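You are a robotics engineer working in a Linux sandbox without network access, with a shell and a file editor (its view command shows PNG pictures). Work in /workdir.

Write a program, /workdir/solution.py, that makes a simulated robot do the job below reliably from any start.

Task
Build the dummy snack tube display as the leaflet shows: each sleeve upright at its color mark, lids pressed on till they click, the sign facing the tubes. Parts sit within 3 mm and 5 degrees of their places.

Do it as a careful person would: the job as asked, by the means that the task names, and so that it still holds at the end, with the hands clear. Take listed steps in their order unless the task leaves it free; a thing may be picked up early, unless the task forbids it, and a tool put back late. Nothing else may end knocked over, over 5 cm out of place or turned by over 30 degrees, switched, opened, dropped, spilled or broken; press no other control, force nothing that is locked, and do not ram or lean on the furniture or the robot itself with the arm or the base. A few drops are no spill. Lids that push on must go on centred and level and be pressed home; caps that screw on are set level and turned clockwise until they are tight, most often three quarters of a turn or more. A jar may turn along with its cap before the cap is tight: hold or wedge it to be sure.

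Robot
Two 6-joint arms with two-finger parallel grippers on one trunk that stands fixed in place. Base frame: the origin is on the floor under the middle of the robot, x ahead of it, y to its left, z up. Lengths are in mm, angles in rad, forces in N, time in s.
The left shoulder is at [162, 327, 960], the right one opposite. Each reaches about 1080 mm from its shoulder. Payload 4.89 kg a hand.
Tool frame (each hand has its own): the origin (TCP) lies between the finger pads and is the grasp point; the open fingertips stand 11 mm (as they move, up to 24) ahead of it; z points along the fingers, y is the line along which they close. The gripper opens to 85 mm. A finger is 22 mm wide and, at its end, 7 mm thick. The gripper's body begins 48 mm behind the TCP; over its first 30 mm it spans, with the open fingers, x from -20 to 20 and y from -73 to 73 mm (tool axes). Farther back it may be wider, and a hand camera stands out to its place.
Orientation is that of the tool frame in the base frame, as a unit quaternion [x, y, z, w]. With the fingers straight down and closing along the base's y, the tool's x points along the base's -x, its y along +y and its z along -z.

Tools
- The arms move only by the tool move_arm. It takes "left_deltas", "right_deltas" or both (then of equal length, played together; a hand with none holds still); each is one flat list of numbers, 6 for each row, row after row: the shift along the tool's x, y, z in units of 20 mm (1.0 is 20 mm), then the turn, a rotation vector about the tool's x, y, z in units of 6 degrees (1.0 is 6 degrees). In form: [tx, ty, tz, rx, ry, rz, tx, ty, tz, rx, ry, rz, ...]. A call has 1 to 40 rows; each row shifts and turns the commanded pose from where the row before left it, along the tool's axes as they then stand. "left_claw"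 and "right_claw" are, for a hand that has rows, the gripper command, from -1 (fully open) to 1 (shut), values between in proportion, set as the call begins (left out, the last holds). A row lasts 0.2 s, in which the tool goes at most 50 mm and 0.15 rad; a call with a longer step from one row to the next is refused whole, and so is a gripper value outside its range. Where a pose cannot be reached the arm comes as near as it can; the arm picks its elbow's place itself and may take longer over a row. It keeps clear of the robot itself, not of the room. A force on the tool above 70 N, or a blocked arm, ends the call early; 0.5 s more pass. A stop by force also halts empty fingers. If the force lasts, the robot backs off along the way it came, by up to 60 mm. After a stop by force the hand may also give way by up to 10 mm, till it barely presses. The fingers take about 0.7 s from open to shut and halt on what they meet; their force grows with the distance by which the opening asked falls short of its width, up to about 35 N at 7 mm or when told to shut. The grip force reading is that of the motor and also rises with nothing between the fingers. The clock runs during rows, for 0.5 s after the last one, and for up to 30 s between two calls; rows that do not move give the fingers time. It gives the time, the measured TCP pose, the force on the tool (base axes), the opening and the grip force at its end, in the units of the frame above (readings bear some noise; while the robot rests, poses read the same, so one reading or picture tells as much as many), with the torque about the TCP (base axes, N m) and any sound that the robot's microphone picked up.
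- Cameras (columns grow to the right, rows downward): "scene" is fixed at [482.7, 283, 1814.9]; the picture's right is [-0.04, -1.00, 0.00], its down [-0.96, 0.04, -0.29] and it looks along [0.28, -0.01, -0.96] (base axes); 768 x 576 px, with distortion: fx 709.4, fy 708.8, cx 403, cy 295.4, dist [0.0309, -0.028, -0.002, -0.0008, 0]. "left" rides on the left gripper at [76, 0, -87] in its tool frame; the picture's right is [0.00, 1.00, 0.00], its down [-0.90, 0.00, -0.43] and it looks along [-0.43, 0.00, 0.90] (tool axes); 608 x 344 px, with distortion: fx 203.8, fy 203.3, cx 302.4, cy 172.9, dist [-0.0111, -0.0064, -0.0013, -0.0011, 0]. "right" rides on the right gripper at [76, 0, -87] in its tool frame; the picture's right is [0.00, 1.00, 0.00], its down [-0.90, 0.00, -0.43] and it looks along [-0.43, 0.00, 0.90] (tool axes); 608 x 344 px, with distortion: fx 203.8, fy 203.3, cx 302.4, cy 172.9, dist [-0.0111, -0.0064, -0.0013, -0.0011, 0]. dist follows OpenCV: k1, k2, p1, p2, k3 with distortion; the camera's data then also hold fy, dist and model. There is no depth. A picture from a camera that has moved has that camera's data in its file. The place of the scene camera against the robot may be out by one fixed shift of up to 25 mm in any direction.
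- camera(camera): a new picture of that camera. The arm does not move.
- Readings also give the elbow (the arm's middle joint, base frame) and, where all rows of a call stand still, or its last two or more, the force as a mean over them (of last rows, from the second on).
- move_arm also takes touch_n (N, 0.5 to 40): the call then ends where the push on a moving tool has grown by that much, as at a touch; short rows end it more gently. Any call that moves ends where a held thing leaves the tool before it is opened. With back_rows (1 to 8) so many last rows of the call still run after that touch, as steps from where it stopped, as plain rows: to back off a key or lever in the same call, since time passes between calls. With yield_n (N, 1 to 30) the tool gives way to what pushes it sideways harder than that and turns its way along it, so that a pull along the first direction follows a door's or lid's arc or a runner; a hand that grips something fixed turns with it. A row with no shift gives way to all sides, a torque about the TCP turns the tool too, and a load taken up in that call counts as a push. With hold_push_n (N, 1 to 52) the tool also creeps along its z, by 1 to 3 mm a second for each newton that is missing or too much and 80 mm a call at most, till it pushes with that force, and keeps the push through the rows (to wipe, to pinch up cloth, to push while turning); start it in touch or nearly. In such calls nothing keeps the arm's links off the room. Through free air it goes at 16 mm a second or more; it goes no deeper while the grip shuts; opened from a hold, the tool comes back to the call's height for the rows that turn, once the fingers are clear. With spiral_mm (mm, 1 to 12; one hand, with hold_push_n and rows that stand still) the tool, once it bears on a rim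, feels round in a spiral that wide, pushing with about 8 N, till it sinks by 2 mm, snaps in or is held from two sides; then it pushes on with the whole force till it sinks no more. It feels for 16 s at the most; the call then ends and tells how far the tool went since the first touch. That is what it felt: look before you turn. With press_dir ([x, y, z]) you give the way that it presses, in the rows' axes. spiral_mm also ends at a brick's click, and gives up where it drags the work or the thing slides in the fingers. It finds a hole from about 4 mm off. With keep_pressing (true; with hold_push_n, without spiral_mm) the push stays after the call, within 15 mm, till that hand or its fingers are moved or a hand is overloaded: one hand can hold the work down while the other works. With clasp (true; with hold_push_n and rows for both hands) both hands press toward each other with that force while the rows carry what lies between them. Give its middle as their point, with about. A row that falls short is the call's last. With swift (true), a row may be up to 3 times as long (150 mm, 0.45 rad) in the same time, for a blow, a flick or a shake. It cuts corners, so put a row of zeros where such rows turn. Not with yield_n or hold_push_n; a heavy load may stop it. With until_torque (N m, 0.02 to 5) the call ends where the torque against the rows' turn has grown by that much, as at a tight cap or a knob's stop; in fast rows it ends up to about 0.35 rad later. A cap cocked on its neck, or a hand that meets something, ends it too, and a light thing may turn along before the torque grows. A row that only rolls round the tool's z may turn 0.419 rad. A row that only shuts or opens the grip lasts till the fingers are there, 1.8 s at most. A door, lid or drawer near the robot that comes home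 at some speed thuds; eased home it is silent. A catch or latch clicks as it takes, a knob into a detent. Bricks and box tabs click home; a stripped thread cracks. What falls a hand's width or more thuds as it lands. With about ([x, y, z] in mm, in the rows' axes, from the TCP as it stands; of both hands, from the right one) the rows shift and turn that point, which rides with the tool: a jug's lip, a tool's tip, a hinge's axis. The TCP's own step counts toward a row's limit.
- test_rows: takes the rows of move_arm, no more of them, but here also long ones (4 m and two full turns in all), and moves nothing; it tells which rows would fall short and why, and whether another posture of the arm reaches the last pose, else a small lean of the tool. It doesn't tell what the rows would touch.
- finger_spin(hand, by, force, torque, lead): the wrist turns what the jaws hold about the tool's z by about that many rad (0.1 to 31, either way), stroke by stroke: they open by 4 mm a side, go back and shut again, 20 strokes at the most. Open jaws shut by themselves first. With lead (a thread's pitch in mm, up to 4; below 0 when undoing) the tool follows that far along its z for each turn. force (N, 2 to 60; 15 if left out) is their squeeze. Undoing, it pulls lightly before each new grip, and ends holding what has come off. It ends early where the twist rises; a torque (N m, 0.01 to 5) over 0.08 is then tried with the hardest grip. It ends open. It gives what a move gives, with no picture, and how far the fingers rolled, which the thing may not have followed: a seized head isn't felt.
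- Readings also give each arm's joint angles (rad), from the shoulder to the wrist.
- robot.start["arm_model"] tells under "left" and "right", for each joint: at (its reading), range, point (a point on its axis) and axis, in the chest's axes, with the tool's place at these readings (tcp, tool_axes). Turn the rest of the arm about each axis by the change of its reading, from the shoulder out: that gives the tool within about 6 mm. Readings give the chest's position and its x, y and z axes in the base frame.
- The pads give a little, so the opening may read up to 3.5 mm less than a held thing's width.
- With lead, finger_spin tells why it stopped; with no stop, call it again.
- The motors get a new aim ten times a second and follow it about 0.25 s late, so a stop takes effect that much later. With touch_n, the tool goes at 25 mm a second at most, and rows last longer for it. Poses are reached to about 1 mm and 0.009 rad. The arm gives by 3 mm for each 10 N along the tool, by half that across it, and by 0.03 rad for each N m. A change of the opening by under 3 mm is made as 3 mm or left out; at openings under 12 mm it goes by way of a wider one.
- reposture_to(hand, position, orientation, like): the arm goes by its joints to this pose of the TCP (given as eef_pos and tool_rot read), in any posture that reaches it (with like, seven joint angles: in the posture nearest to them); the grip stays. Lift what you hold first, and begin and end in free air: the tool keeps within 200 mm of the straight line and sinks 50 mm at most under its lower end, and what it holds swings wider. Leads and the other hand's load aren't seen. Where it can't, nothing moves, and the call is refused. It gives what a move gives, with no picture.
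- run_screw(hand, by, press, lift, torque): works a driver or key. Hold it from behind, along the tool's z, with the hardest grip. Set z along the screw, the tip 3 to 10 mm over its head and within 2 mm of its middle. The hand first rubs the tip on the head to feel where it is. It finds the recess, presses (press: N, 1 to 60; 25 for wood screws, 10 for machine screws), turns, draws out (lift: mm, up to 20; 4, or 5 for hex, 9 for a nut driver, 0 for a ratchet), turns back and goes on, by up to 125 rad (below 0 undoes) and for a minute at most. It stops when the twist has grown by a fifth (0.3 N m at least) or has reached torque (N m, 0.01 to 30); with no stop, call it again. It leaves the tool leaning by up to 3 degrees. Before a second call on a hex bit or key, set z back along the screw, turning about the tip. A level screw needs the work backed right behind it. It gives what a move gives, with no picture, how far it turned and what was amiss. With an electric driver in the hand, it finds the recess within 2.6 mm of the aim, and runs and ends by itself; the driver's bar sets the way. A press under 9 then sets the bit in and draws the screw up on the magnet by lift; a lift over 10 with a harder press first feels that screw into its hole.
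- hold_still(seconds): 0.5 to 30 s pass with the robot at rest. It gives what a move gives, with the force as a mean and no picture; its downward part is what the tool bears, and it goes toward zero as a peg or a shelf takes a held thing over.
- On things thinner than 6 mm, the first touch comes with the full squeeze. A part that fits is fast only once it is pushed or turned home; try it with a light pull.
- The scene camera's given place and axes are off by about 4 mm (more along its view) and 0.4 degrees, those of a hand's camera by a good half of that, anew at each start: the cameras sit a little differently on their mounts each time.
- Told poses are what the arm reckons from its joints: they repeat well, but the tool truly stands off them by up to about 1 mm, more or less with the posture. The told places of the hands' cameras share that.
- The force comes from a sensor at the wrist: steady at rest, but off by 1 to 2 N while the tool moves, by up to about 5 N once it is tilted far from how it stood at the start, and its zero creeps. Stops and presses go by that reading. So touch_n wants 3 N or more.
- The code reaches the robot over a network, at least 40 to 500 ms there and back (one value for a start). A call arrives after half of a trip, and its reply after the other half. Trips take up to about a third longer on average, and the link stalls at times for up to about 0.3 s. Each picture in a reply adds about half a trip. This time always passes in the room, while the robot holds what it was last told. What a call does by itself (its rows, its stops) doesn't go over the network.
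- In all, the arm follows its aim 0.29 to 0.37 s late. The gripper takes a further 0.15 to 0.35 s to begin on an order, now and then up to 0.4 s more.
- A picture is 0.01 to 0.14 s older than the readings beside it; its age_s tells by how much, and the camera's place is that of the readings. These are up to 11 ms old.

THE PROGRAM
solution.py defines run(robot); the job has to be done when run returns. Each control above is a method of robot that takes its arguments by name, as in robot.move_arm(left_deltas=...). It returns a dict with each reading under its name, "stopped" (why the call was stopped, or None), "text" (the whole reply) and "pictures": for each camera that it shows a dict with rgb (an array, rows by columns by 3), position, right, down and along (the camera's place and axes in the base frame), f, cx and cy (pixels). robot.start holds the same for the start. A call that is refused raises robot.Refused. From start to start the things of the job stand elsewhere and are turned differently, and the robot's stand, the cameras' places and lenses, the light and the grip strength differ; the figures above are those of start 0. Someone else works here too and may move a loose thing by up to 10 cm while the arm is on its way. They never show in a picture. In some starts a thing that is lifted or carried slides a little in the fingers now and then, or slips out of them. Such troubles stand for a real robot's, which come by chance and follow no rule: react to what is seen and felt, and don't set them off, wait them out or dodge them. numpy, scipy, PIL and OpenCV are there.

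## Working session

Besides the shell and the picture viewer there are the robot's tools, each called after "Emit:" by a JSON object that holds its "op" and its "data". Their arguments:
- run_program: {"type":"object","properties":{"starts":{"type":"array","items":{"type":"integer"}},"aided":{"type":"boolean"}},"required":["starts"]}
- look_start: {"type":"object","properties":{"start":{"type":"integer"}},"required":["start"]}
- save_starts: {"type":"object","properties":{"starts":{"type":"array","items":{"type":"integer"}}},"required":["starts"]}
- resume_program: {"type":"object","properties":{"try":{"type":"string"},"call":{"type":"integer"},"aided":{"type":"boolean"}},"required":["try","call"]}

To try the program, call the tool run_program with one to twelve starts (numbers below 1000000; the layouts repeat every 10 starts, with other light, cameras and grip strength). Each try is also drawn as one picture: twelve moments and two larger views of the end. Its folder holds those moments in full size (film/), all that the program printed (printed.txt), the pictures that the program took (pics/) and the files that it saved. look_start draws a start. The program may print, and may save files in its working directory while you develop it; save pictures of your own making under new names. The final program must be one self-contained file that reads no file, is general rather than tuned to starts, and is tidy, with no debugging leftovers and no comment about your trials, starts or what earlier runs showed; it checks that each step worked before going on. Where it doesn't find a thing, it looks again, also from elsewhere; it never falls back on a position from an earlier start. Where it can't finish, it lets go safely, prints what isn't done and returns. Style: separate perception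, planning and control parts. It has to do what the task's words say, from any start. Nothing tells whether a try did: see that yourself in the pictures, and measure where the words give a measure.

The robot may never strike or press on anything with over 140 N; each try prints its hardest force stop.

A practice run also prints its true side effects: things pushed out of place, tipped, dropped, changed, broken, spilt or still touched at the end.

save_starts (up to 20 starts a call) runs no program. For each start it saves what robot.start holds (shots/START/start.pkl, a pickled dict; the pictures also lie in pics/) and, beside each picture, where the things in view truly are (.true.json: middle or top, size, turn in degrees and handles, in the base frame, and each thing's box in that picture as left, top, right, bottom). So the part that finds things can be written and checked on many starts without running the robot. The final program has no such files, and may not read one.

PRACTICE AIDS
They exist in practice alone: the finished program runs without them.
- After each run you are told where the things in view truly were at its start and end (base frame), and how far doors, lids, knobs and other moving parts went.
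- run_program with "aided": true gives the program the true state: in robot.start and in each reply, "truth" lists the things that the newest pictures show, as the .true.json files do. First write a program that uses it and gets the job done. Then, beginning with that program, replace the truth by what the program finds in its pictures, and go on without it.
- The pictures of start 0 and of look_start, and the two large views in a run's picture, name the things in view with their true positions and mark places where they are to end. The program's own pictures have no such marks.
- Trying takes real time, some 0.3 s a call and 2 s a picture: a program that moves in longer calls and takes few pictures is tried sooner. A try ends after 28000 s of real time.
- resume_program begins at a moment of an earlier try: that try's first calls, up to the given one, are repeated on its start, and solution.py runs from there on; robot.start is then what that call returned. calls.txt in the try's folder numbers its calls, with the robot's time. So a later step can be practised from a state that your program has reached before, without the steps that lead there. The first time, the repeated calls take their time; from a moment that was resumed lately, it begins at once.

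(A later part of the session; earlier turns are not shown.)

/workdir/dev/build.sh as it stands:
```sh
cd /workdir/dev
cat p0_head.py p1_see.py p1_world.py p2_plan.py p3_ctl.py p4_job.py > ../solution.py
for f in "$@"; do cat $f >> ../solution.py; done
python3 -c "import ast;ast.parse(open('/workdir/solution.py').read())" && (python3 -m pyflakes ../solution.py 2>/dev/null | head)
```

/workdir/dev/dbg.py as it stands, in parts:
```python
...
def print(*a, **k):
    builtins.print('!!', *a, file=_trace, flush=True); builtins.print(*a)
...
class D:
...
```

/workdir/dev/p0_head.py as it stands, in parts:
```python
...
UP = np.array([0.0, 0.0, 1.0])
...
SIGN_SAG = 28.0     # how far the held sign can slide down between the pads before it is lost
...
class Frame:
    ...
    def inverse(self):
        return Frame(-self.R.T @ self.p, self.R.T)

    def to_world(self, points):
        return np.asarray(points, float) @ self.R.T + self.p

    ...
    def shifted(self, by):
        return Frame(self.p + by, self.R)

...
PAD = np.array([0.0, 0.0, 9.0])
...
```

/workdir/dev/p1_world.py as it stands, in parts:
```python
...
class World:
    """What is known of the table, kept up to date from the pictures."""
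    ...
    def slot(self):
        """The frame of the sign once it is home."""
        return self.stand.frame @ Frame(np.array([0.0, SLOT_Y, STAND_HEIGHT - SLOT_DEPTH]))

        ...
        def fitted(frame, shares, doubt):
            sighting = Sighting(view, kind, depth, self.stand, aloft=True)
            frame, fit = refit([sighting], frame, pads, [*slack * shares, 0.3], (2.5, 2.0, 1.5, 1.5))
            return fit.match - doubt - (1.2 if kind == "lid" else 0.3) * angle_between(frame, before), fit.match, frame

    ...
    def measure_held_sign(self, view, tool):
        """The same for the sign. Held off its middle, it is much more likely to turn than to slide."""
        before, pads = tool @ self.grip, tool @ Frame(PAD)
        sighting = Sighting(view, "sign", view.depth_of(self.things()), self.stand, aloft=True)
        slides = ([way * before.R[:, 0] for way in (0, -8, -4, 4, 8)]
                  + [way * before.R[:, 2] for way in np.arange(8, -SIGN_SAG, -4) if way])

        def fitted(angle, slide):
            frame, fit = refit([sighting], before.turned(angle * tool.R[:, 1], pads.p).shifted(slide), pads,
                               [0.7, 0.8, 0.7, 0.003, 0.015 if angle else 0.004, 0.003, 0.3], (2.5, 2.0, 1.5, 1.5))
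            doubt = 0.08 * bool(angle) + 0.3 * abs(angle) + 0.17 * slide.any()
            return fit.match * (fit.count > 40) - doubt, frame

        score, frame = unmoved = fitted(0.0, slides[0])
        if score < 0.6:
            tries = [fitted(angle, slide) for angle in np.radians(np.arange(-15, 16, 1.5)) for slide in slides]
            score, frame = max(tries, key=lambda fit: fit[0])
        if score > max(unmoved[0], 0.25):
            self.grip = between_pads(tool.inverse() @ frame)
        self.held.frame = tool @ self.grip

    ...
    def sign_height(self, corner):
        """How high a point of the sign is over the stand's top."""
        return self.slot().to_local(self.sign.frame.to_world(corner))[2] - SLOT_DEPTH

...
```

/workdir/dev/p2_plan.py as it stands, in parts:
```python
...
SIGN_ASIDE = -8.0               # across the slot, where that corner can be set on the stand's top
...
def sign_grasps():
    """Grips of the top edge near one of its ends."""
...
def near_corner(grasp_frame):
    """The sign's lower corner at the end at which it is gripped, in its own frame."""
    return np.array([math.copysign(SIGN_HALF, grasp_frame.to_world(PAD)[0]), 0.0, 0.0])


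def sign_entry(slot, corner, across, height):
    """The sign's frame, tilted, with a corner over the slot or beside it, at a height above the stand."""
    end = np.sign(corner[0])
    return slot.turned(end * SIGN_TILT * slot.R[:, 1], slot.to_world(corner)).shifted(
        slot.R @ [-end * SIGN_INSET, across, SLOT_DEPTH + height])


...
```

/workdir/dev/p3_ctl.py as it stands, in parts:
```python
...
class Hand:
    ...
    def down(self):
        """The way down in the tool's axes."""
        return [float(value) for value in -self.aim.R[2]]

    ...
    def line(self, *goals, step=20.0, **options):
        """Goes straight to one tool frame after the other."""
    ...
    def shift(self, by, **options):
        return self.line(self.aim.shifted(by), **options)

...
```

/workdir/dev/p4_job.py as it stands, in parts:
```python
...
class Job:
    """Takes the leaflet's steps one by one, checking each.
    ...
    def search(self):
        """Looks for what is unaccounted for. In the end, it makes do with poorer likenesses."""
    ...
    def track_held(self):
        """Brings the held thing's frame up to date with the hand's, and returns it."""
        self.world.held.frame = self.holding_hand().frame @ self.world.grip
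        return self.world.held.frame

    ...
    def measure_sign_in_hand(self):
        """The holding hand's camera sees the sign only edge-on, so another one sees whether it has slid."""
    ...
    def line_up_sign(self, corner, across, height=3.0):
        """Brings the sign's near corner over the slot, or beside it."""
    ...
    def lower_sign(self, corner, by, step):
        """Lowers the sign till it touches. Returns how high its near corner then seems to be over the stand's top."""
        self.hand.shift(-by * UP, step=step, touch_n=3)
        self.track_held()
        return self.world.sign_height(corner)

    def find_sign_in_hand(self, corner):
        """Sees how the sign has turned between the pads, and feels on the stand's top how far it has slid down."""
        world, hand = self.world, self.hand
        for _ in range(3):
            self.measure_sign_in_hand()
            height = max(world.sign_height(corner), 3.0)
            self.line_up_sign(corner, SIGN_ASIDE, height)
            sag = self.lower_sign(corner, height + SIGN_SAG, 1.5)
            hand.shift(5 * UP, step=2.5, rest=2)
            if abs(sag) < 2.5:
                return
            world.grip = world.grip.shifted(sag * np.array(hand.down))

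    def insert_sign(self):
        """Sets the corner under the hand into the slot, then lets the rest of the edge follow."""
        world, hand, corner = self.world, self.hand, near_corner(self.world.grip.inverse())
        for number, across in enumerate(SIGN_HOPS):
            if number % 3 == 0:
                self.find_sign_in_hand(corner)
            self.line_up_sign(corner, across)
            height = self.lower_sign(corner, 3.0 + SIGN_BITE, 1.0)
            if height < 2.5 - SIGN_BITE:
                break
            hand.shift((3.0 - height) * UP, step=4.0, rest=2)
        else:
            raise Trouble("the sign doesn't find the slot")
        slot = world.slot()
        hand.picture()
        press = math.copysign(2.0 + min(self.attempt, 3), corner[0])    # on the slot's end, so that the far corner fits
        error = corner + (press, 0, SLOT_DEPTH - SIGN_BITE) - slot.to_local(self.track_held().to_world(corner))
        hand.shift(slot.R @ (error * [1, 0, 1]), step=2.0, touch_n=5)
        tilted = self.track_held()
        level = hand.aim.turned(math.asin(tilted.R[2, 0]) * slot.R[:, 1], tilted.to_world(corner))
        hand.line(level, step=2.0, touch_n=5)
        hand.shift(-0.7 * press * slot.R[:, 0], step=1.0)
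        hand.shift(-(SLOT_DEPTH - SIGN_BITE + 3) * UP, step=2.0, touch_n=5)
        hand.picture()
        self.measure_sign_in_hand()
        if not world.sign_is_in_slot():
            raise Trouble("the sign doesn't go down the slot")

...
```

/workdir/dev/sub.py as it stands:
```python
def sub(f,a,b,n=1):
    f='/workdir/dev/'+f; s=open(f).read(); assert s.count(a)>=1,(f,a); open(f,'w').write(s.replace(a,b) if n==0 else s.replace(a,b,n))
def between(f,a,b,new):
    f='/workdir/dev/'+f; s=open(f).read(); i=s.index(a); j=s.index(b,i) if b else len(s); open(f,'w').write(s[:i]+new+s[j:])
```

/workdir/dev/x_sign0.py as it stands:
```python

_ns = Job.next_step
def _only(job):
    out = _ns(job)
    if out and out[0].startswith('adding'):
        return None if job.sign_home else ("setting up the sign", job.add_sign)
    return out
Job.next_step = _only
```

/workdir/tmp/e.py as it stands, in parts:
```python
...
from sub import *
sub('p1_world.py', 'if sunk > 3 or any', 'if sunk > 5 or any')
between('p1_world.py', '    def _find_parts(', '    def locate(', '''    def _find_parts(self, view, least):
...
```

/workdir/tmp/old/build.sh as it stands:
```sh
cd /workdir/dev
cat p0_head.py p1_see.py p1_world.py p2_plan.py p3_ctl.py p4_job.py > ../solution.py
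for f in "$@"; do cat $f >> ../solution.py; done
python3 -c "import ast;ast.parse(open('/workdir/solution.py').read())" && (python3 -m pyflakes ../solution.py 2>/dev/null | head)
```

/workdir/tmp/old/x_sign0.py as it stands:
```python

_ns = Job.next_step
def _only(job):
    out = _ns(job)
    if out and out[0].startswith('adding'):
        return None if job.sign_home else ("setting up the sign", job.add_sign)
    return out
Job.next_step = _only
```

```bash
cd /workdir/dev; python3 - <<'E'
import re,numpy as np
rows=[]
for l in open('../tmp/hs2.txt'):
    m=re.search(r'^(\S+) (\d+) (\w) h\s*(-?\d+) un (\S+) n(\d+) a\s*(\S+) \| free (\S+) a\s*(\S+)',l)
    if m: rows.append((l.strip(),m[3],int(m[4]),float(m[5]),float(m[7]),float(m[8]),float(m[9])))
for cam in 'rls':
    R=[r for r in rows if r[1]==cam]
    if R: print(cam,len(R),'un',np.percentile([r[3] for r in R],[5,25,50,75]),'|a|',np.percentile([abs(r[6]) for r in R],[25,50,75,90]))
for r in rows:
    if abs(r[6])>0.55 and not r[0].startswith('050_start221'): print(r[0])
E
```

```text
r 106 un [0.155 0.54  0.65  0.7  ] |a| [0.1  0.3  0.8  1.85]
l 26 un [0.54   0.6125 0.65   0.7175] |a| [0.1  0.2  0.3  0.95]
s 23 un [0.    0.    0.14  0.425] |a| [0.65 5.3  6.   6.  ]
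032_start47 99 l h 36 un 0.66 n192 a -0.1 | free 0.67 a -0.6 | errs prior [1.3 2.2] un [1. 2.] free [0.9 1.8] tilt 5.1 true 5
032_start49 106 r h 37 un 0.53 n242 a  0.4 | free 0.53 a  0.7 | errs prior [ 0.4 -0.2] un [-0.3  1.2] free [-0.5  1.1] tilt 5.1 true 6
036_start52 128 r h 38 un 0.65 n233 a  0.2 | free 0.65 a  0.6 | errs prior [0.5 0.1] un [0.6 0.6] free [0.4 0.5] tilt 5.0 true 5
036_start56 125 r h 36 un 0.57 n173 a  0.1 | free 0.60 a  0.8 | errs prior [-1.4 -0.3] un [-0.8 -0.6] free [-0.4 -1.2] tilt 5.3 true 5
036_start56 130 r h -0 un 0.46 n82 a  0.0 | free 0.48 a -0.9 | errs prior [ 0.1 -0.5] un [ 0.3 -0.5] free [-0.3  0.6] tilt 0.4 true 0
037_start54 142 r h 35 un 0.55 n246 a -0.2 | free 0.38 a -0.8 | errs prior [0.9 0.6] un [2.5 2.5] free [2.8 2. ] tilt 5.0 true 5
037_start54 147 r h -0 un 0.28 n211 a  0.0 | free 0.41 a -1.5 | errs prior [ 0.7 -0.3] un [ 1.8 -1. ] free [3.3 2.5] tilt 0.1 true 0
040_start50 101 r h  1 un 0.46 n115 a -0.0 | free 0.46 a -0.7 | errs prior [0.2 0.6] un [0.5 0.3] free [ 1.2 -0. ] tilt 0.2 true 0
041_start60 100 r h -0 un 0.57 n66 a -0.0 | free 0.59 a  0.8 | errs prior [0.4 0.9] un [0.6 0.9] free [-0.3  1.8] tilt 0.3 true 0
041_start62 111 r h -0 un 0.63 n84 a  0.0 | free 0.70 a  1.3 | errs prior [-0.9  0.3] un [-0.9  0.4] free [-2.3  1.9] tilt 0.4 true 0
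041_start65 101 r h 35 un 0.74 n319 a -0.3 | free 0.75 a -0.6 | errs prior [-0.7  1. ] un [-0.7 -0.7] free [-0.8 -0.6] tilt 5.0 true 5
041_start66 97 r h 35 un 0.53 n169 a -0.2 | free 0.57 a -1.1 | errs prior [-0.1  0.8] un [-1.9  1.6] free [-2.5  2.7] tilt 4.9 true 5
041_start66 103 r h  1 un 0.17 n78 a  0.0 | free 0.29 a  1.8 | errs prior [-2.3  0.8] un [-2.2  0.8] free [ 0.1 -1.4] tilt 0.7 true 1
041_start66 104 r h 37 un 0.26 n163 a -0.1 | free 0.40 a -1.3 | errs prior [2.5 8.5] un [2.2 8.6] free [ 0.1 10.1] tilt 5.0 true 5
041_start66 109 r h  3 un 0.29 n74 a  0.1 | free 0.31 a  0.7 | errs prior [-1.7  2.3] un [-1.   2.2] free [-0.4  1.4] tilt 1.1 true 0
041_start67 133 l h 37 un 0.43 n157 a  0.1 | free 0.51 a  1.7 | errs prior [-1.1  1.4] un [-0.5  1.8] free [1.4 3.5] tilt 4.6 true 5
042_start67 109 l h -0 un 0.64 n95 a -0.0 | free 0.64 a -0.8 | errs prior [-2.3  1.2] un [-2.6  1.2] free [-3.2  0.3] tilt 0.0 true 0
044_start71 135 r h 37 un 0.23 n316 a -0.2 | free 0.79 a -4.9 | errs prior [-4.2  7.1] un [-3.5  5.9] free [0.7 0.3] tilt 4.6 true 0
044_start77 150 l h  0 un 0.60 n95 a -0.0 | free 0.61 a -1.1 | errs prior [0.1 1. ] un [0.3 1. ] free [-0.9 -0.3] tilt 0.0 true 0
045_start63 28 s h 46 un 0.10 n179 a  0.0 | free 0.73 a  4.9 | errs prior [-6.   8.9] un [-5.9  8.8] free [0.4 0.5] tilt 10.3 true 5
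045_start63 34 s h 21 un 0.00 n112 a -0.0 | free 0.15 a  3.4 | errs prior [13.1 19.4] un [12.9 19.4] free [17.1 13.9] tilt 6.2 true 1
045_start73 26 s h 44 un 0.35 n277 a -0.1 | free 0.70 a -5.1 | errs prior [-7.2  7.9] un [-7.   7.5] free [-0.9  1. ] tilt 9.7 true 5
045_start73 32 s h 19 un 0.14 n219 a -0.0 | free 0.17 a -2.5 | errs prior [ 8.7 19.7] un [ 8.7 19.4] free [11.8 16.3] tilt 5.5 true 0
045_start83 28 r h 46 un 0.14 n223 a -0.1 | free 0.72 a -5.2 | errs prior [5.  8.6] un [4.8 8.3] free [0.4 1.1] tilt 10.5 true 5
045_start83 34 r h 20 un 0.03 n189 a -0.0 | free 0.09 a -3.6 | errs prior [-10.2  20.5] un [-10.2  20.1] free [-14.5  15.5] tilt 5.9 true 0
045_start93 28 s h 46 un 0.15 n94 a  0.1 | free 0.76 a  5.3 | errs prior [-7.1  9.7] un [-6.8  9.3] free [-1.4  0.9] tilt 9.8 true 5
045_start93 34 s h 20 un 0.00 n0 a  0.0 | free 0.00 a -6.0 | errs prior [ 9.1 20.8] un [ 9.1 20.8] free [ 2.8 30.9] tilt 5.7 true 0
045_start93 36 s h 36 un 0.40 n130 a -0.0 | free 0.47 a -5.9 | errs prior [8.9 9.2] un [8.9 9.2] free [ 4.  18.5] tilt 4.9 true 11
045_start93 43 s h 20 un 0.00 n0 a  0.0 | free 0.00 a -6.0 | errs prior [11.5 21.3] un [11.5 21.3] free [ 5.4 31.2] tilt 5.7 true 0
045_start93 45 s h 37 un 0.37 n141 a  0.0 | free 0.40 a -6.8 | errs prior [10.1 11.7] un [10.1 11.6] free [ 5.  22.4] tilt 5.0 true 13
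045_start93 52 s h 21 un 0.00 n0 a -0.0 | free 0.00 a -6.0 | errs prior [11.9 21.5] un [11.9 21.5] free [ 5.8 31.3] tilt 5.9 true 0
045_start93 61 s h 21 un 0.00 n0 a -0.0 | free 0.00 a -6.0 | errs prior [12.2 21.7] un [12.2 21.7] free [ 6.  31.6] tilt 6.0 true 0
046_start66 20 r h 45 un 0.13 n326 a  0.0 | free 0.79 a  5.1 | errs prior [-5.1  8. ] un [-4.4  8.2] free [-0.2 -0.2] tilt 10.3 true 5
046_start74 23 r h 46 un 0.11 n318 a -0.0 | free 0.68 a  5.2 | errs prior [7.3 6.5] un [6.9 6.9] free [ 1.9 -1.7] tilt 10.5 true 6
046_start93 27 s h 47 un 0.07 n97 a  0.0 | free 0.74 a  7.1 | errs prior [-8.9 13.1] un [-8.8 13.1] free [-1.3  1.5] tilt 10.1 true 2
046_start93 33 s h -1 un 0.81 n43 a -0.1 | free 0.75 a  0.6 | errs prior [ 0.6 -0.1] un [0.3 0.2] free [ 1.2 -0.8] tilt 0.6 true 0
048_start34 44 r h -2 un 0.68 n257 a -0.6 | free 0.69 a -1.0 | errs prior [-1.7 -1.4] un [-0.9  0.7] free [-1.   0.7] tilt 0.9 true 0
049_start210 104 r h -0 un 0.67 n103 a  0.1 | free 0.67 a  0.6 | errs prior  un  free  tilt 0.1 true []
049_start211 107 r h 35 un 0.56 n328 a -0.6 | free 0.77 a -1.9 | errs prior  un  free  tilt 5.0 true []
049_start213 100 s h 36 un 0.00 n0 a  0.0 | free 0.00 a -6.0 | errs prior  un  free  tilt 5.2 true []
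049_start213 105 s h  0 un 0.00 n0 a -0.0 | free 0.00 a -6.0 | errs prior  un  free  tilt 0.1 true []
049_start216 106 r h 35 un 0.35 n153 a  0.1 | free 0.57 a  3.4 | errs prior  un  free  tilt 5.0 true []
049_start216 112 r h  4 un 0.61 n150 a  0.1 | free 0.68 a  1.4 | errs prior  un  free  tilt 0.2 true []
049_start216 118 r h  1 un 0.59 n76 a -0.0 | free 0.60 a -0.8 | errs prior  un  free  tilt 0.3 true []
050_start223 18 s h 37 un 0.00 n0 a  0.0 | free 0.00 a -6.0 | errs prior [-0.8  0.2] un [-0.8  0.2] free [ 6.5 -7.5] tilt 5.1 true 5
050_start223 23 s h -1 un 0.00 n0 a -0.0 | free 0.00 a -6.0 | errs prior [-0.4  0.6] un [-0.4  0.6] free [ 7.7 -6.4] tilt 0.3 true 0
051_start221 18 r h 59 un 0.58 n312 a -0.3 | free 0.57 a -0.7 | errs prior [-0.7  1.9] un [-0.3  0. ] free [-0.3  0.1] tilt 4.8 true 5
051_start227 30 l h  0 un 0.72 n101 a -0.0 | free 0.71 a -1.5 | errs prior [0.4 1.1] un [0.5 1.1] free [-1.  -0.7] tilt 0.1 true 0
052_start220 18 r h 71 un 0.07 n214 a -0.0 | free 0.40 a -4.3 | errs prior [-5.4 18.1] un [-5. 18.] free [-0.6 13. ] tilt 4.7 true 0
052_start220 30 r h 28 un 0.26 n331 a -0.0 | free 0.73 a -3.9 | errs prior [-4.3  4.8] un [-4.1  4.6] free [-0.4  0.6] tilt 4.8 true 1
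052_start222 26 r h -2 un 0.67 n257 a  0.2 | free 0.67 a  0.7 | errs prior [-0.  -1.3] un [-0.5  0.5] free [-0.7  0.4] tilt 0.4 true 0
052_start231 18 r h 67 un 0.15 n307 a -0.3 | free 0.36 a -3.0 | errs prior [-2.  11.5] un [-0.7 10.7] free [-0.3  6.4] tilt 5.3 true 3
052_start231 21 r h 31 un 0.52 n325 a -0.4 | free 0.81 a -2.2 | errs prior [-1.6  3.7] un [-0.5  2.6] free [-0.3  0.3] tilt 5.2 true 3
052_start231 28 r h  7 un 0.69 n258 a -0.5 | free 0.80 a -1.5 | errs prior [-1.5  3.7] un [-1.   1.9] free [-1.5  1.1] tilt 0.5 true 2
052_start231 29 r h 59 un 0.66 n307 a -0.4 | free 0.81 a -1.3 | errs prior [-0.6  4.1] un [-1.   2.5] free [-1.4  0.5] tilt 4.8 true 3
052_start231 37 r h  6 un 0.67 n261 a -0.5 | free 0.83 a -1.5 | errs prior [-1.3  3. ] un [-0.9  1.3] free [-1.5  0.5] tilt 0.7 true 2
052_start231 38 r h 60 un 0.67 n224 a -0.5 | free 0.81 a -1.2 | errs prior [-0.7  3.2] un [-0.9  1.5] free [-1.   1.2] tilt 5.0 true 3
052_start231 44 r h  6 un 0.73 n254 a -0.3 | free 0.86 a -0.9 | errs prior [-0.6  2.7] un [-2.   1.1] free [-2.3  0.4] tilt 0.7 true 2
052_start231 45 r h 60 un 0.77 n223 a -0.4 | free 0.80 a -0.7 | errs prior [-0.4  3. ] un [-1.9  1.3] free [-1.9  1.2] tilt 4.8 true 4
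052_start233 18 s h 73 un 0.45 n102 a  0.0 | free 0.48 a -0.7 | errs prior [-0.2 12.6] un [ 0.5 12.5] free [ 0.8 11.5] tilt 5.2 true 5
052_start234 23 r h 68 un 0.24 n302 a  0.2 | free 0.26 a  0.6 | errs prior [-0.   9.4] un [-0.5  8.8] free [-0.4  8.3] tilt 5.1 true 5
```

```bash
cd /workdir/dev; python3 - <<'E'
from sub import *
sub('p1_world.py',"""        score, frame = unmoved = fitted(0.0, slides[0])
        if score < 0.6:
            tries = [fitted(angle, slide) for angle in np.radians(np.arange(-15, 16, 1.5)) for slide in slides]
            score, frame = max(tries, key=lambda fit: fit[0])
        if score > max(unmoved[0], 0.25):
""","""        tries = [fitted(angle, slide) for angle in np.radians(np.arange(-15, 16, 1.5)) for slide in slides]
        score, frame = max(tries, key=lambda fit: fit[0])
        if score > max(fitted(0.0, slides[0])[0], 0.25):
""")
between('p4_job.py',"    def find_sign_in_hand(self, corner):","    def insert_sign(self):",'''    def level_sign(self, corner):
        """Turns the sign about a corner till its lower edge is level."""
        tilted = self.track_held()
        spin = math.asin(tilted.R[2, 0]) * self.world.slot().R[:, 1]
        self.hand.line(self.hand.aim.turned(spin, tilted.to_world(corner)), step=2.0, touch_n=5)

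    def find_sign_in_hand(self, corner):
        """Sees how the sign lies between the pads, and checks that by setting it on the stand's top.

        Tilted, it shows how far it has slid down. Level, it shows how far its other end has drooped.
        """
        world, hand = self.world, self.hand
        self.measure_sign_in_hand()
        for _ in range(4):
            height = max(world.sign_height(corner), 3.0)
            self.line_up_sign(corner, SIGN_ASIDE, height)
            sag = self.lower_sign(corner, height + SIGN_SAG, 1.5)
            hand.shift(5 * UP, step=2.5, rest=2)
            self.level_sign(corner)
            droop = self.lower_sign(-corner, 12.0, 1.5) - sag
            hand.shift(5 * UP, step=2.5, rest=2)
            if max(abs(sag), droop) < 2.5:
                return
            world.grip = slipped(world.grip, sag, max(droop, 0.0))
            self.track_held()

''')
sub('p4_job.py',"""        tilted = self.track_held()
        level = hand.aim.turned(math.asin(tilted.R[2, 0]) * slot.R[:, 1], tilted.to_world(corner))
        hand.line(level, step=2.0, touch_n=5)
""","""        self.level_sign(corner)
""")
sub('p4_job.py','''        """Lowers the sign till it touches. Returns how high its near corner then seems to be over the stand's top."""''',
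'''        """Lowers the sign till it touches. Returns how high a corner then seems to be over the stand's top."""''')
sub('p2_plan.py','''def sign_entry(slot''','''def slipped(grip, sag, droop):
    """The sign's frame in the tool's once its near corner has sunk by the sag, and the far one by the droop more."""
    corner = near_corner(grip.inverse())
    turned = grip.turned(-droop / (2 * corner[0]) * grip.R[:, 1], PAD)
    return turned.shifted(((grip.to_world(corner) - turned.to_world(corner)) @ grip.R[:, 2] - sag) * grip.R[:, 2])


def sign_entry(slot''')
E
sed -n '/def find_sign_in_hand/,/def straddle_sign/p' p4_job.py
cat > t_sl.py <<'E'
from lib import *
for g in sign_grasps()[::37]:
    grip=g.frame.inverse(); c=near_corner(g.frame); n=slipped(grip,3.0,10.0); f=g.frame@n
    print(f.to_world(c)-c, f.to_world(-c)+c)
E
python3 t_sl.py
```

```text
    def find_sign_in_hand(self, corner):
        """Sees how the sign lies between the pads, and checks that by setting it on the stand's top.

        Tilted, it shows how far it has slid down. Level, it shows how far its other end has drooped.
        """
        world, hand = self.world, self.hand
        self.measure_sign_in_hand()
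        for _ in range(4):
            height = max(world.sign_height(corner), 3.0)
            self.line_up_sign(corner, SIGN_ASIDE, height)
            sag = self.lower_sign(corner, height + SIGN_SAG, 1.5)
            hand.shift(5 * UP, step=2.5, rest=2)
            self.level_sign(corner)
            droop = self.lower_sign(-corner, 12.0, 1.5) - sag
            hand.shift(5 * UP, step=2.5, rest=2)
            if max(abs(sag), droop) < 2.5:
                return
            world.grip = slipped(world.grip, sag, max(droop, 0.0))
            self.track_held()

    def insert_sign(self):
        """Sets the corner under the hand into the slot, then lets the rest of the edge follow."""
        world, hand, corner = self.world, self.hand, near_corner(self.world.grip.inverse())
        for number, across in enumerate(SIGN_HOPS):
            if number % 3 == 0:
                self.find_sign_in_hand(corner)
            self.line_up_sign(corner, across)
            height = self.lower_sign(corner, 3.0 + SIGN_BITE, 1.0)
            if height < 2.5 - SIGN_BITE:
                break
            hand.shift((3.0 - height) * UP, step=4.0, rest=2)
        else:
            raise Trouble("the sign doesn't find the slot")
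        slot = world.slot()
        hand.picture()
        press = math.copysign(2.0 + min(self.attempt, 3), corner[0])    # on the slot's end, so that the far corner fits
        error = corner + (press, 0, SLOT_DEPTH - SIGN_BITE) - slot.to_local(self.track_held().to_world(corner))
        hand.shift(slot.R @ (error * [1, 0, 1]), step=2.0, touch_n=5)
        self.level_sign(corner)
        hand.shift(-0.7 * press * slot.R[:, 0], step=1.0)
        hand.shift(-(SLOT_DEPTH - SIGN_BITE + 3) * UP, step=2.0, touch_n=5)
        hand.picture()
        self.measure_sign_in_hand()
        if not world.sign_is_in_slot():
            raise Trouble("the sign doesn't go down the slot")

    def straddle_sign(self):
[-8.11 -0.   -3.  ] [ -8.36  -0.   -13.  ]
[-8.13  0.   -3.  ] [ -8.38   0.   -13.  ]
[-8.05  0.   -3.  ] [ -8.3   0.  -13. ]
[ 8.13  0.   -3.  ] [  8.38   0.   -13.  ]
[ 8.05  0.   -3.  ] [  8.3   0.  -13. ]
```

```bash
cd /workdir/dev; cat > x_sag.py <<'E'

_find0 = Job.find_sign_in_hand
_mhs0 = World.measure_held_sign
def _find(job, corner):
    if not hasattr(D, 'sagged'):
        rng = np.random.default_rng(int(job.rig.robot.start['pictures']['scene']['f'] * 1000))
        D.sagged = rng.uniform(0, 12) * (rng.random() < 0.5); D.blind = rng.random() < 0.8; droop = rng.uniform(4, 28)
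        job.world.grip = slipped(job.world.grip, -D.sagged, -droop)
        print('INJECT sag', round(D.sagged, 1), 'droop', round(droop, 1), 'blind', D.blind)
        if D.blind: World.measure_held_sign = lambda *a: None
    return _find0(job, corner)
Job.find_sign_in_hand = _find
E
sh build.sh dbg.py x_sign0.py x_sag.py
```

```text
(no output)
```

Emit:
{"op": "run_program", "data": {"starts": [231,223,235,236,238], "aided": true}}

```text
start 231: the program ran to its end; ended at 281 s after 107 calls; force stops 0; side effects: none; picture: runs/053_start231/film.png
truly, at the start (base frame, mm): display stand middle [766.0, 324.0, 751.0], turned 139.0 degrees; ballast weight middle [652.0, 117.0, 754.0], turned -93.0 degrees; wooden core middle [743.0, 672.0, 781.0], turned 74.0 degrees; green sleeve middle [775.0, 570.0, 783.0], turned 13.0 degrees; ballast weight middle [967.0, 257.0, 754.0], turned 4.0 degrees; wooden core middle [856.0, 672.0, 781.0], turned 107.0 degrees; pink sleeve middle [953.0, 567.0, 783.0], turned 56.0 degrees; ballast weight middle [981.0, 132.0, 754.0], turned 146.0 degrees; wooden core middle [981.0, 396.0, 781.0], turned 44.0 degrees; blue sleeve middle [690.0, 516.0, 783.0], turned 151.0 degrees; display sign middle [877.0, -129.0, 835.0], turned -172.0 degrees; tube lid middle [745.0, -54.0, 747.0], turned 19.0 degrees; tube lid middle [800.0, 105.0, 747.0], turned -21.0 degrees; tube lid middle [882.0, 7.0, 747.0], turned -92.0 degrees
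truly, at the end (base frame, mm): display stand middle [766.0, 324.0, 751.0], turned 139.0 degrees; ballast weight middle [652.0, 117.0, 754.0], turned -93.0 degrees; wooden core middle [743.0, 672.0, 781.0], turned 74.0 degrees; green sleeve middle [775.0, 570.0, 783.0], turned 13.0 degrees; ballast weight middle [967.0, 257.0, 754.0], turned 4.0 degrees; wooden core middle [856.0, 672.0, 781.0], turned 107.0 degrees; pink sleeve middle [953.0, 567.0, 783.0], turned 56.0 degrees; ballast weight middle [981.0, 132.0, 754.0], turned 146.0 degrees; wooden core middle [981.0, 396.0, 781.0], turned 44.0 degrees; blue sleeve middle [690.0, 516.0, 783.0], turned 151.0 degrees; display sign middle [737.0, 290.0, 836.0], turned 139.0 degrees; tube lid middle [745.0, -54.0, 747.0], turned 19.0 degrees; tube lid middle [800.0, 105.0, 747.0], turned -21.0 degrees; tube lid middle [882.0, 7.0, 747.0], turned -92.0 degrees
INJECT sag 1.4 droop 18.7 blind True
Not done: weight 1, weight 2, weight 3, core 1, core 2, core 3, sleeve 1, sleeve 2, sleeve 3, lid 1, lid 2, lid 3, the press on lid 1, the press on lid 2, the press on lid 3.
t=281 cpu=28 pics=41

start 223: the program ran to its end; ended at 257 s after 100 calls; force stops 0; side effects: none; picture: runs/053_start223/film.png
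truly, at the start (base frame, mm): display stand middle [851.0, 446.0, 751.0], turned -91.0 degrees; ballast weight middle [656.0, 307.0, 754.0], turned 160.0 degrees; wooden core middle [972.0, 466.0, 781.0], turned 116.0 degrees; green sleeve middle [710.0, 441.0, 783.0], turned 141.0 degrees; ballast weight middle [756.0, 173.0, 754.0], turned -173.0 degrees; wooden core middle [973.0, 265.0, 781.0], turned -42.0 degrees; pink sleeve middle [856.0, 688.0, 783.0], turned -175.0 degrees; ballast weight middle [909.0, 168.0, 754.0], turned 94.0 degrees; wooden core middle [986.0, 665.0, 781.0], turned -162.0 degrees; blue sleeve middle [690.0, 585.0, 783.0], turned -99.0 degrees; display sign middle [796.0, -123.0, 835.0], turned -146.0 degrees; tube lid middle [700.0, 14.0, 747.0], turned -34.0 degrees; tube lid middle [823.0, 87.0, 747.0], turned -166.0 degrees; tube lid middle [998.0, 71.0, 747.0], turned 53.0 degrees; sign rest middle [795.0, -120.0, 750.0], turned -56.0 degrees
truly, at the end (base frame, mm): display stand middle [851.0, 446.0, 751.0], turned -91.0 degrees; ballast weight middle [656.0, 307.0, 754.0], turned 160.0 degrees; wooden core middle [972.0, 466.0, 781.0], turned 116.0 degrees; green sleeve middle [710.0, 441.0, 783.0], turned 141.0 degrees; ballast weight middle [756.0, 173.0, 754.0], turned -173.0 degrees; wooden core middle [973.0, 265.0, 781.0], turned -42.0 degrees; pink sleeve middle [856.0, 688.0, 783.0], turned -175.0 degrees; ballast weight middle [909.0, 168.0, 754.0], turned 94.0 degrees; wooden core middle [986.0, 665.0, 781.0], turned -162.0 degrees; blue sleeve middle [690.0, 585.0, 783.0], turned -99.0 degrees; display sign middle [895.0, 445.0, 836.0], turned -91.0 degrees; tube lid middle [700.0, 14.0, 747.0], turned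 -34.0 degrees; tube lid middle [823.0, 87.0, 747.0], turned -166.0 degrees; tube lid middle [998.0, 71.0, 747.0], turned 53.0 degrees
INJECT sag 11.4 droop 11.8 blind False
Not done: weight 1, weight 2, weight 3, core 1, core 2, core 3, sleeve 1, sleeve 2, sleeve 3, lid 1, lid 2, lid 3, the press on lid 1, the press on lid 2, the press on lid 3.
t=257 cpu=36 pics=41

start 235: the program ran to its end; ended at 324 s after 128 calls; force stops 0; side effects: none; picture: runs/053_start235/film.png
truly, at the start (base frame, mm): display stand middle [824.0, 327.0, 751.0], turned 148.0 degrees; ballast weight middle [671.0, 128.0, 754.0], turned -96.0 degrees; wooden core middle [762.0, 520.0, 781.0], turned 113.0 degrees; green sleeve middle [760.0, 611.0, 783.0], turned 25.0 degrees; ballast weight middle [800.0, 138.0, 754.0], turned -56.0 degrees; wooden core middle [990.0, 556.0, 781.0], turned -38.0 degrees; pink sleeve middle [869.0, 545.0, 783.0], turned -87.0 degrees; ballast weight middle [968.0, 114.0, 754.0], turned -166.0 degrees; wooden core middle [829.0, 688.0, 781.0], turned 178.0 degrees; blue sleeve middle [687.0, 717.0, 783.0], turned -11.0 degrees; display sign middle [825.0, -119.0, 835.0], turned -164.0 degrees; tube lid middle [700.0, -27.0, 747.0], turned -20.0 degrees; tube lid middle [864.0, 47.0, 747.0], turned 97.0 degrees; tube lid middle [973.0, -12.0, 747.0], turned 40.0 degrees; sign rest middle [824.0, -117.0, 750.0], turned -74.0 degrees
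truly, at the end (base frame, mm): display stand middle [824.0, 328.0, 751.0], turned 148.0 degrees; ballast weight middle [671.0, 128.0, 754.0], turned -96.0 degrees; wooden core middle [762.0, 520.0, 781.0], turned 113.0 degrees; green sleeve middle [760.0, 611.0, 783.0], turned 25.0 degrees; ballast weight middle [800.0, 138.0, 754.0], turned -56.0 degrees; wooden core middle [990.0, 556.0, 781.0], turned -38.0 degrees; pink sleeve middle [869.0, 545.0, 783.0], turned -87.0 degrees; ballast weight middle [968.0, 114.0, 754.0], turned -166.0 degrees; wooden core middle [829.0, 688.0, 781.0], turned 178.0 degrees; blue sleeve middle [687.0, 717.0, 783.0], turned -11.0 degrees; display sign middle [799.0, 290.0, 836.0], turned 148.0 degrees; tube lid middle [700.0, -27.0, 747.0], turned -20.0 degrees; tube lid middle [864.0, 47.0, 747.0], turned 97.0 degrees; tube lid middle [973.0, -12.0, 747.0], turned 40.0 degrees
INJECT sag 5.5 droop 10.7 blind True
Not done: weight 1, weight 2, weight 3, core 1, core 2, core 3, sleeve 1, sleeve 2, sleeve 3, lid 1, lid 2, lid 3, the press on lid 1, the press on lid 2, the press on lid 3.
t=324 cpu=25 pics=47

start 236: the program ran to its end; ended at 293 s after 108 calls; force stops 0; side effects: none; picture: runs/053_start236/film.png
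truly, at the start (base frame, mm): display stand middle [811.0, 315.0, 751.0], turned -96.0 degrees; ballast weight middle [741.0, 103.0, 754.0], turned 85.0 degrees; wooden core middle [688.0, 439.0, 781.0], turned 8.0 degrees; green sleeve middle [883.0, 671.0, 783.0], turned 86.0 degrees; ballast weight middle [668.0, 287.0, 754.0], turned -87.0 degrees; wooden core middle [787.0, 562.0, 781.0], turned -103.0 degrees; pink sleeve middle [869.0, 553.0, 783.0], turned 1.0 degrees; ballast weight middle [951.0, 268.0, 754.0], turned -89.0 degrees; wooden core middle [970.0, 517.0, 781.0], turned -147.0 degrees; blue sleeve middle [687.0, 550.0, 783.0], turned -56.0 degrees; display sign middle [775.0, -130.0, 835.0], turned 157.0 degrees; tube lid middle [678.0, -18.0, 747.0], turned 162.0 degrees; tube lid middle [805.0, 21.0, 747.0], turned -95.0 degrees; tube lid middle [913.0, 104.0, 747.0], turned -164.0 degrees; sign rest middle [776.0, -128.0, 750.0], turned -113.0 degrees
truly, at the end (base frame, mm): display stand middle [811.0, 315.0, 751.0], turned -96.0 degrees; ballast weight middle [741.0, 103.0, 754.0], turned 85.0 degrees; wooden core middle [688.0, 439.0, 781.0], turned 8.0 degrees; green sleeve middle [883.0, 671.0, 783.0], turned 86.0 degrees; ballast weight middle [668.0, 287.0, 754.0], turned -87.0 degrees; wooden core middle [787.0, 562.0, 781.0], turned -103.0 degrees; pink sleeve middle [869.0, 553.0, 783.0], turned 1.0 degrees; ballast weight middle [951.0, 268.0, 754.0], turned -89.0 degrees; wooden core middle [970.0, 517.0, 781.0], turned -147.0 degrees; blue sleeve middle [687.0, 550.0, 783.0], turned -56.0 degrees; display sign middle [856.0, 311.0, 836.0], turned -96.0 degrees; tube lid middle [678.0, -18.0, 747.0], turned 162.0 degrees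; tube lid middle [805.0, 21.0, 747.0], turned -95.0 degrees; tube lid middle [913.0, 104.0, 747.0], turned -164.0 degrees
INJECT sag 0.0 droop 10.6 blind True
Not done: weight 1, weight 2, weight 3, core 1, core 2, core 3, sleeve 1, sleeve 2, sleeve 3, lid 1, lid 2, lid 3, the press on lid 1, the press on lid 2, the press on lid 3.
t=293 cpu=31 pics=41

start 238: the program ran to its end; ended at 358 s after 171 calls; force stops 0; side effects: none; picture: runs/053_start238/film.png
truly, at the start (base frame, mm): display stand middle [752.0, -418.0, 751.0], turned -133.0 degrees; ballast weight middle [657.0, -275.0, 754.0], turned -65.0 degrees; wooden core middle [823.0, -139.0, 781.0], turned 82.0 degrees; green sleeve middle [900.0, -195.0, 783.0], turned -89.0 degrees; ballast weight middle [617.0, -358.0, 754.0], turned -62.0 degrees; wooden core middle [867.0, -456.0, 781.0], turned 143.0 degrees; pink sleeve middle [926.0, -300.0, 783.0], turned 150.0 degrees; ballast weight middle [684.0, -633.0, 754.0], turned -21.0 degrees; wooden core middle [995.0, -360.0, 781.0], turned -9.0 degrees; blue sleeve middle [1014.0, -103.0, 783.0], turned -94.0 degrees; display sign middle [447.0, -695.0, 835.0], turned 126.0 degrees; tube lid middle [468.0, -528.0, 747.0], turned 131.0 degrees; tube lid middle [530.0, -457.0, 747.0], turned 41.0 degrees; tube lid middle [592.0, -703.0, 747.0], turned -92.0 degrees; sign rest middle [449.0, -693.0, 750.0], turned -144.0 degrees
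truly, at the end (base frame, mm): display stand middle [752.0, -418.0, 751.0], turned -133.0 degrees; ballast weight middle [657.0, -275.0, 754.0], turned -65.0 degrees; wooden core middle [823.0, -139.0, 781.0], turned 82.0 degrees; green sleeve middle [900.0, -195.0, 783.0], turned -89.0 degrees; ballast weight middle [617.0, -358.0, 754.0], turned -62.0 degrees; wooden core middle [867.0, -456.0, 781.0], turned 143.0 degrees; pink sleeve middle [926.0, -300.0, 783.0], turned 150.0 degrees; ballast weight middle [684.0, -633.0, 754.0], turned -21.0 degrees; wooden core middle [995.0, -360.0, 781.0], turned -9.0 degrees; blue sleeve middle [1014.0, -103.0, 783.0], turned -94.0 degrees; display sign middle [784.0, -449.0, 836.0], turned -133.0 degrees; tube lid middle [468.0, -528.0, 747.0], turned 131.0 degrees; tube lid middle [530.0, -457.0, 747.0], turned 41.0 degrees; tube lid middle [592.0, -703.0, 747.0], turned -92.0 degrees; sign rest middle [449.0, -693.0, 750.0], turned -144.0 degrees; mold panel middle [281.0, -876.0, 773.0], turned -45.0 degrees
INJECT sag 0.0 droop 26.6 blind True
Not done: weight 1, weight 2, weight 3, core 1, core 2, core 3, sleeve 1, sleeve 2, sleeve 3, lid 1, lid 2, lid 3, the press on lid 1, the press on lid 2, the press on lid 3.
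t=358 cpu=31 pics=66
```

```bash
cd /workdir/runs; for d in 053_*; do echo == $d; grep -E "INJECT|measure_held|lower_sign [-0-9]|sign_lean|^!!" $d/trace.txt | grep -v "Not done"| cut -c1-120 | uniq | tr '\n' ';' | sed 's/  */ /g; s/lower_sign/L/g'; echo; grep "true sign in slot" $d/trace.txt | tail -1; done
```

```text
== 053_start223
!! INJECT sag 11.4 droop 11.8 blind False; measure_held None same err[-0.3 4.2 18.2] tilt 5; L 11.7; L 19.3; L -0.3; L 1.3; L -7.0; measure_held None same err[ 0.7 1.3 -0.3] tilt 0; sign_lean -1.5 foot [ 0.4 0.7 -0.1];
   true sign in slot [ 0.2 -2.   0. ] tilt 1
== 053_start231
!! INJECT sag 1.4 droop 18.7 blind True; L 0.6; L 17.0; L -0.5; L 0.1; L -7.6; sign_lean -0.9 foot [-0.7 0.4 0. ];
   true sign in slot [-0.4 -1.4  0. ] tilt 1
== 053_start235
!! INJECT sag 5.5 droop 10.7 blind True; L 5.5; L 15.1; L -0.2; L 5.0; L 4.5; L 4.9; L -0.6; L -0.9; L -7.7; sign_lean -0.9 foot [0.8 0. 0.1];
   true sign in slot [ 1.1 -0.6  0. ] tilt 1
== 053_start236
!! INJECT sag 0.0 droop 10.6 blind True; L -1.1; L 7.7; L 0.8; L 0.6; L -6.8; sign_lean -1.2 foot [-0.8 0.7 -0. ];
   true sign in slot [-0.7 -0.9  0. ] tilt 1
== 053_start238
!! INJECT sag 0.0 droop 26.6 blind True; L 8.9; L 20.6; L -8.9; L -2.2; L -0.4; L 0.6; L -6.6; sign_lean -3.6 foot [0.8 0.7 0.7]; sign_lean 3.6 foot [0.9 0.3 0.7]; sign_lean -1.3 foot [0.9 0.4 0.3];
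   true sign in slot [ 0.8 -1.5  0. ] tilt 1
```

```bash
cd /workdir/runs; sed -n '/INJECT/,/steady_sign/p' 053_start235/trace.txt | grep -v "measure_stand\|^ #" | cut -c1-200 | head -50
```

```text
!! INJECT sag 5.5 droop 10.7 blind True
 . 155.9 measure_sign_in_hand/look_at r n36  p[ 726.5  162.  1009.7] e[ 0.  -0.4 -0.8] r[-3 -3 -2] F[1.4 1.1 0.5] T[-13  22  -3] w85.1/0.1  
   register True [-1.3 -1.9 -0.5]
 . 164.8 measure_sign_in_hand/park r n36 open=85 p[ 372.6 -633.5 1100.2] e[-0.8  1.   0.2] r[ 2 -5  3] F[ 0.6  0.1 -0.3] T[-2  8  0] w85.1/0.0  
 . 167.3 find_sign_in_hand/line_up_sign l n5  p[734.7 337.4 976.6] e[0.5 0.4 0.6] r[ 3 -2  4] F[-0.4  0.4 -0.4] T[-4 -1 -4] w2.7/35.9  
 . 169.8 find_sign_in_hand/line_up_sign l n4  p[735.  336.  969.8] e[ 0.3 -0.1  0. ] r[ 1 -2  2] F[-0.5  0.2  0. ] T[ 0 -3 -2] w2.7/35.0  
 . 176.4 find_sign_in_hand/lower_sign l n40 touch=3 p[735.  336.4 935.3] e[ 0.8 -0.2 33.9] r[ 1 -1  2] F[-0.2  0.3  0.7] T[ 0  5 -1] w2.7/36.2 TOUCH 
   lower_sign 5.5
 . 178.2 insert_sign/find_sign_in_hand l n4  p[735.  336.2 939.9] e[ 0.  -0.2 -0.4] r[ 1 -1  2] F[-0.6  0.  -0.7] T[ 2 -5  0] w2.7/35.5  
 . 181.3 find_sign_in_hand/level_sign l n9 touch=5 p[746.8 329.5 939.9] e[-0.6  0.8  1.4] r[-13 -16  -7] F[-0.4  0.2  1.1] T[-14 -15  -5] w2.7/36.0 TOUCH 
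 . 182.7 find_sign_in_hand/lower_sign l n8 touch=3 p[746.2 329.4 939.4] e[-0.6 -0.1 11.5] r[ 3 -3  0] F[-0.2 -0.1  1. ] T[-24 -32  -6] w2.7/35.4 TOUCH 
   lower_sign 15.1
 . 184.5 insert_sign/find_sign_in_hand l n4  p[746.4 329.  943.8] e[ 0.2 -0.4 -0.6] r[13 17  1] F[ 0.5 -0.6 -0.6] T[10 10 -1] w2.7/35.7  
   true sign in slot [-0.5 -7.5 23. ] tilt 3
 . 187.7 find_sign_in_hand/line_up_sign l n8  p[734.1 336.9 953.3] e[ 0.3 -0.2  0.1] r[-6 -1 -2] F[-0.3  0.4 -0.3] T[-2 -1 -5] w2.7/35.7  
   true sign in slot [ 3.1 -7.6 42. ] tilt 5
 . 190.2 find_sign_in_hand/line_up_sign l n4  p[733.6 338.8 947.4] e[0.4 0.5 0.3] r[-4  0  0] F[-0.8 -0.4  0.3] T[ 8 -4  1] w2.7/35.6  
   true sign in slot [ 4.1 -9.3 37. ] tilt 5
 . 192.4 find_sign_in_hand/line_up_sign l n3  p[733.6 337.6 946. ] e[ 0.2 -0.5 -0.7] r[-4  0  0] F[-0.3  0.4 -0.3] T[-3  0 -4] w2.7/35.4  
 . 195.3 find_sign_in_hand/lower_sign l n26 touch=3 p[732.8 337.5 936.1] e[-0.6 -0.6 27.8] r[-2 -7  2] F[-0.3  0.1  0.6] T[ 1  0 -3] w2.7/35.6 TOUCH 
   lower_sign -0.2
 . 197.1 insert_sign/find_sign_in_hand l n4  p[733.1 337.3 940.6] e[ 0.3 -0.2 -0.5] r[-2 -7  2] F[-0.4  0.  -0.1] T[ 4  1 -3] w2.7/35.6  
 . 200.0 find_sign_in_hand/level_sign l n10 touch=5 p[746.6 329.3 939. ] e[-0.2  0.5 -0.3] r[ -5 -11   5] F[-0.6  0.1  0.7] T[ -4 -19   1] w2.7/35.3  
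 . 201.6 find_sign_in_hand/lower_sign l n8 touch=3 p[746.5 329.3 938.9] e[-0.3  0.5 11.6] r[-6 -9  5] F[-0.9  0.6  0.9] T[ -9 -13  -1] w2.7/35.5 TOUCH 
   lower_sign 5.0
 . 203.3 insert_sign/find_sign_in_hand l n4  p[746.6 329.3 944. ] e[0.1 0.  0.1] r[-6 -9  5] F[-1.   0.  -0.4] T[ 1 -9 -1] w2.7/35.5  
   true sign in slot [-2.2 -8.5 22. ] tilt 0
 . 206.4 find_sign_in_hand/line_up_sign l n7  p[733.4 336.6 952.4] e[ 0.2 -0.8 -0.3] r[-1 -7  1] F[-0.3 -0.4 -0.3] T[ 9  1 -2] w2.7/36.1  
   true sign in slot [ 3.1 -7.6 39. ] tilt 7
 . 208.8 find_sign_in_hand/line_up_sign l n4  p[731.2 338.9 946.6] e[-0.3  0.7 -0.1] r[-2 -6  1] F[-0.6  0.2  0. ] T[ 1 -3 -1] w2.7/35.6  
   true sign in slot [ 5.8 -8.2 33. ] tilt 7
 . 211.7 find_sign_in_hand/lower_sign l n26 touch=3 p[731.5 338.7 941.5] e[-0.5  0.8 32.3] r[-2 -5  1] F[-0.7  0.5  1.3] T[-2 -1 -3] w2.7/35.4 TOUCH 
   lower_sign 4.5
 . 213.5 insert_sign/find_sign_in_hand l n4  p[731.5 338.6 945.8] e[ 0.  -0.1 -0.7] r[-2 -5  1] F[-1.   0.3 -0.7] T[ -2 -11  -3] w2.7/35.4  
 . 216.5 find_sign_in_hand/level_sign l n10 touch=5 p[745.7 330.4 944.5] e[ 0.2  0.4 -0.2] r[-4 -7  0] F[-0.5  0.3 -0.9] T[-3 -3 -3] w2.7/35.6  
 . 218.5 find_sign_in_hand/lower_sign l n8 touch=3 p[745.7 330.2 939.7] e[0.2 0.2 7. ] r[-4 -7  0] F[-0.3  0.6  0.7] T[-8 -3 -3] w2.7/35.7 TOUCH 
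   lower_sign 4.9
 . 220.3 insert_sign/find_sign_in_hand l n4  p[745.4 330.3 945. ] e[-0.3  0.1  0.3] r[-4 -7  0] F[-0.3  0.7 -0.4] T[-9  0 -4] w2.7/35.3  
   true sign in slot [-3.1 -9.1 25. ] tilt 1
 . 223.1 find_sign_in_hand/line_up_sign l n6  p[733.1 337.4 952.8] e[ 0.3 -0.7 -0.2] r[-1 -2  3] F[0.  0.1 0. ] T[ 3  5 -4] w2.7/35.6  
   true sign in slot [ 3.6 -8.4 39. ] tilt 6
 . 225.5 find_sign_in_hand/line_up_sign l n4  p[732.3 338.2 947.2] e[-0.2 -0.   0.3] r[-1 -2  1] F[ 0.   0.6 -0.4] T[-7  5 -6] w2.7/35.3  
   true sign in slot [ 5.  -8.7 33. ] tilt 6
 . 228.2 find_sign_in_hand/lower_sign l n23 touch=3 p[732.3 338.3 941.2] e[-0.4  0.5 27.4] r[-1 -1  1] F[-1.1  0.7  0.8] T[-6 -5 -3] w2.7/35.6 TOUCH 
   lower_sign -0.6
 . 230.0 insert_sign/find_sign_in_hand l n4  p[732.3 338.2 945.9] e[ 0.  -0.1 -0.3] r[-1 -1  1] F[-1.   0.3 -0.8] T[ -3 -10  -4] w2.7/35.9  
 . 232.8 find_sign_in_hand/level_sign l n9 touch=5 p[746.4 330.3 944.9] e[0.6 0.4 0.4] r[1 0 0] F[-0.6  0.1 -0.6] T[-1 -4 -2] w2.7/35.4  
 . 234.8 find_sign_in_hand/lower_sign l n8 touch=3 p[746.2 330.2 939.6] e[0.4 0.3 7.1] r[1 0 0] F[-0.9  0.5  0.9] T[ -6 -12   0] w2.7/35.7 TOUCH 
   lower_sign -0.9
 . 236.6 insert_sign/find_sign_in_hand l n4  p[746.1 330.1 944.4] e[-0.1 -0.1 -0.2] r[ 1 -2  0] F[-0.2  0.6 -0.6] T[-8  0 -3] w2.7/35.9  
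```

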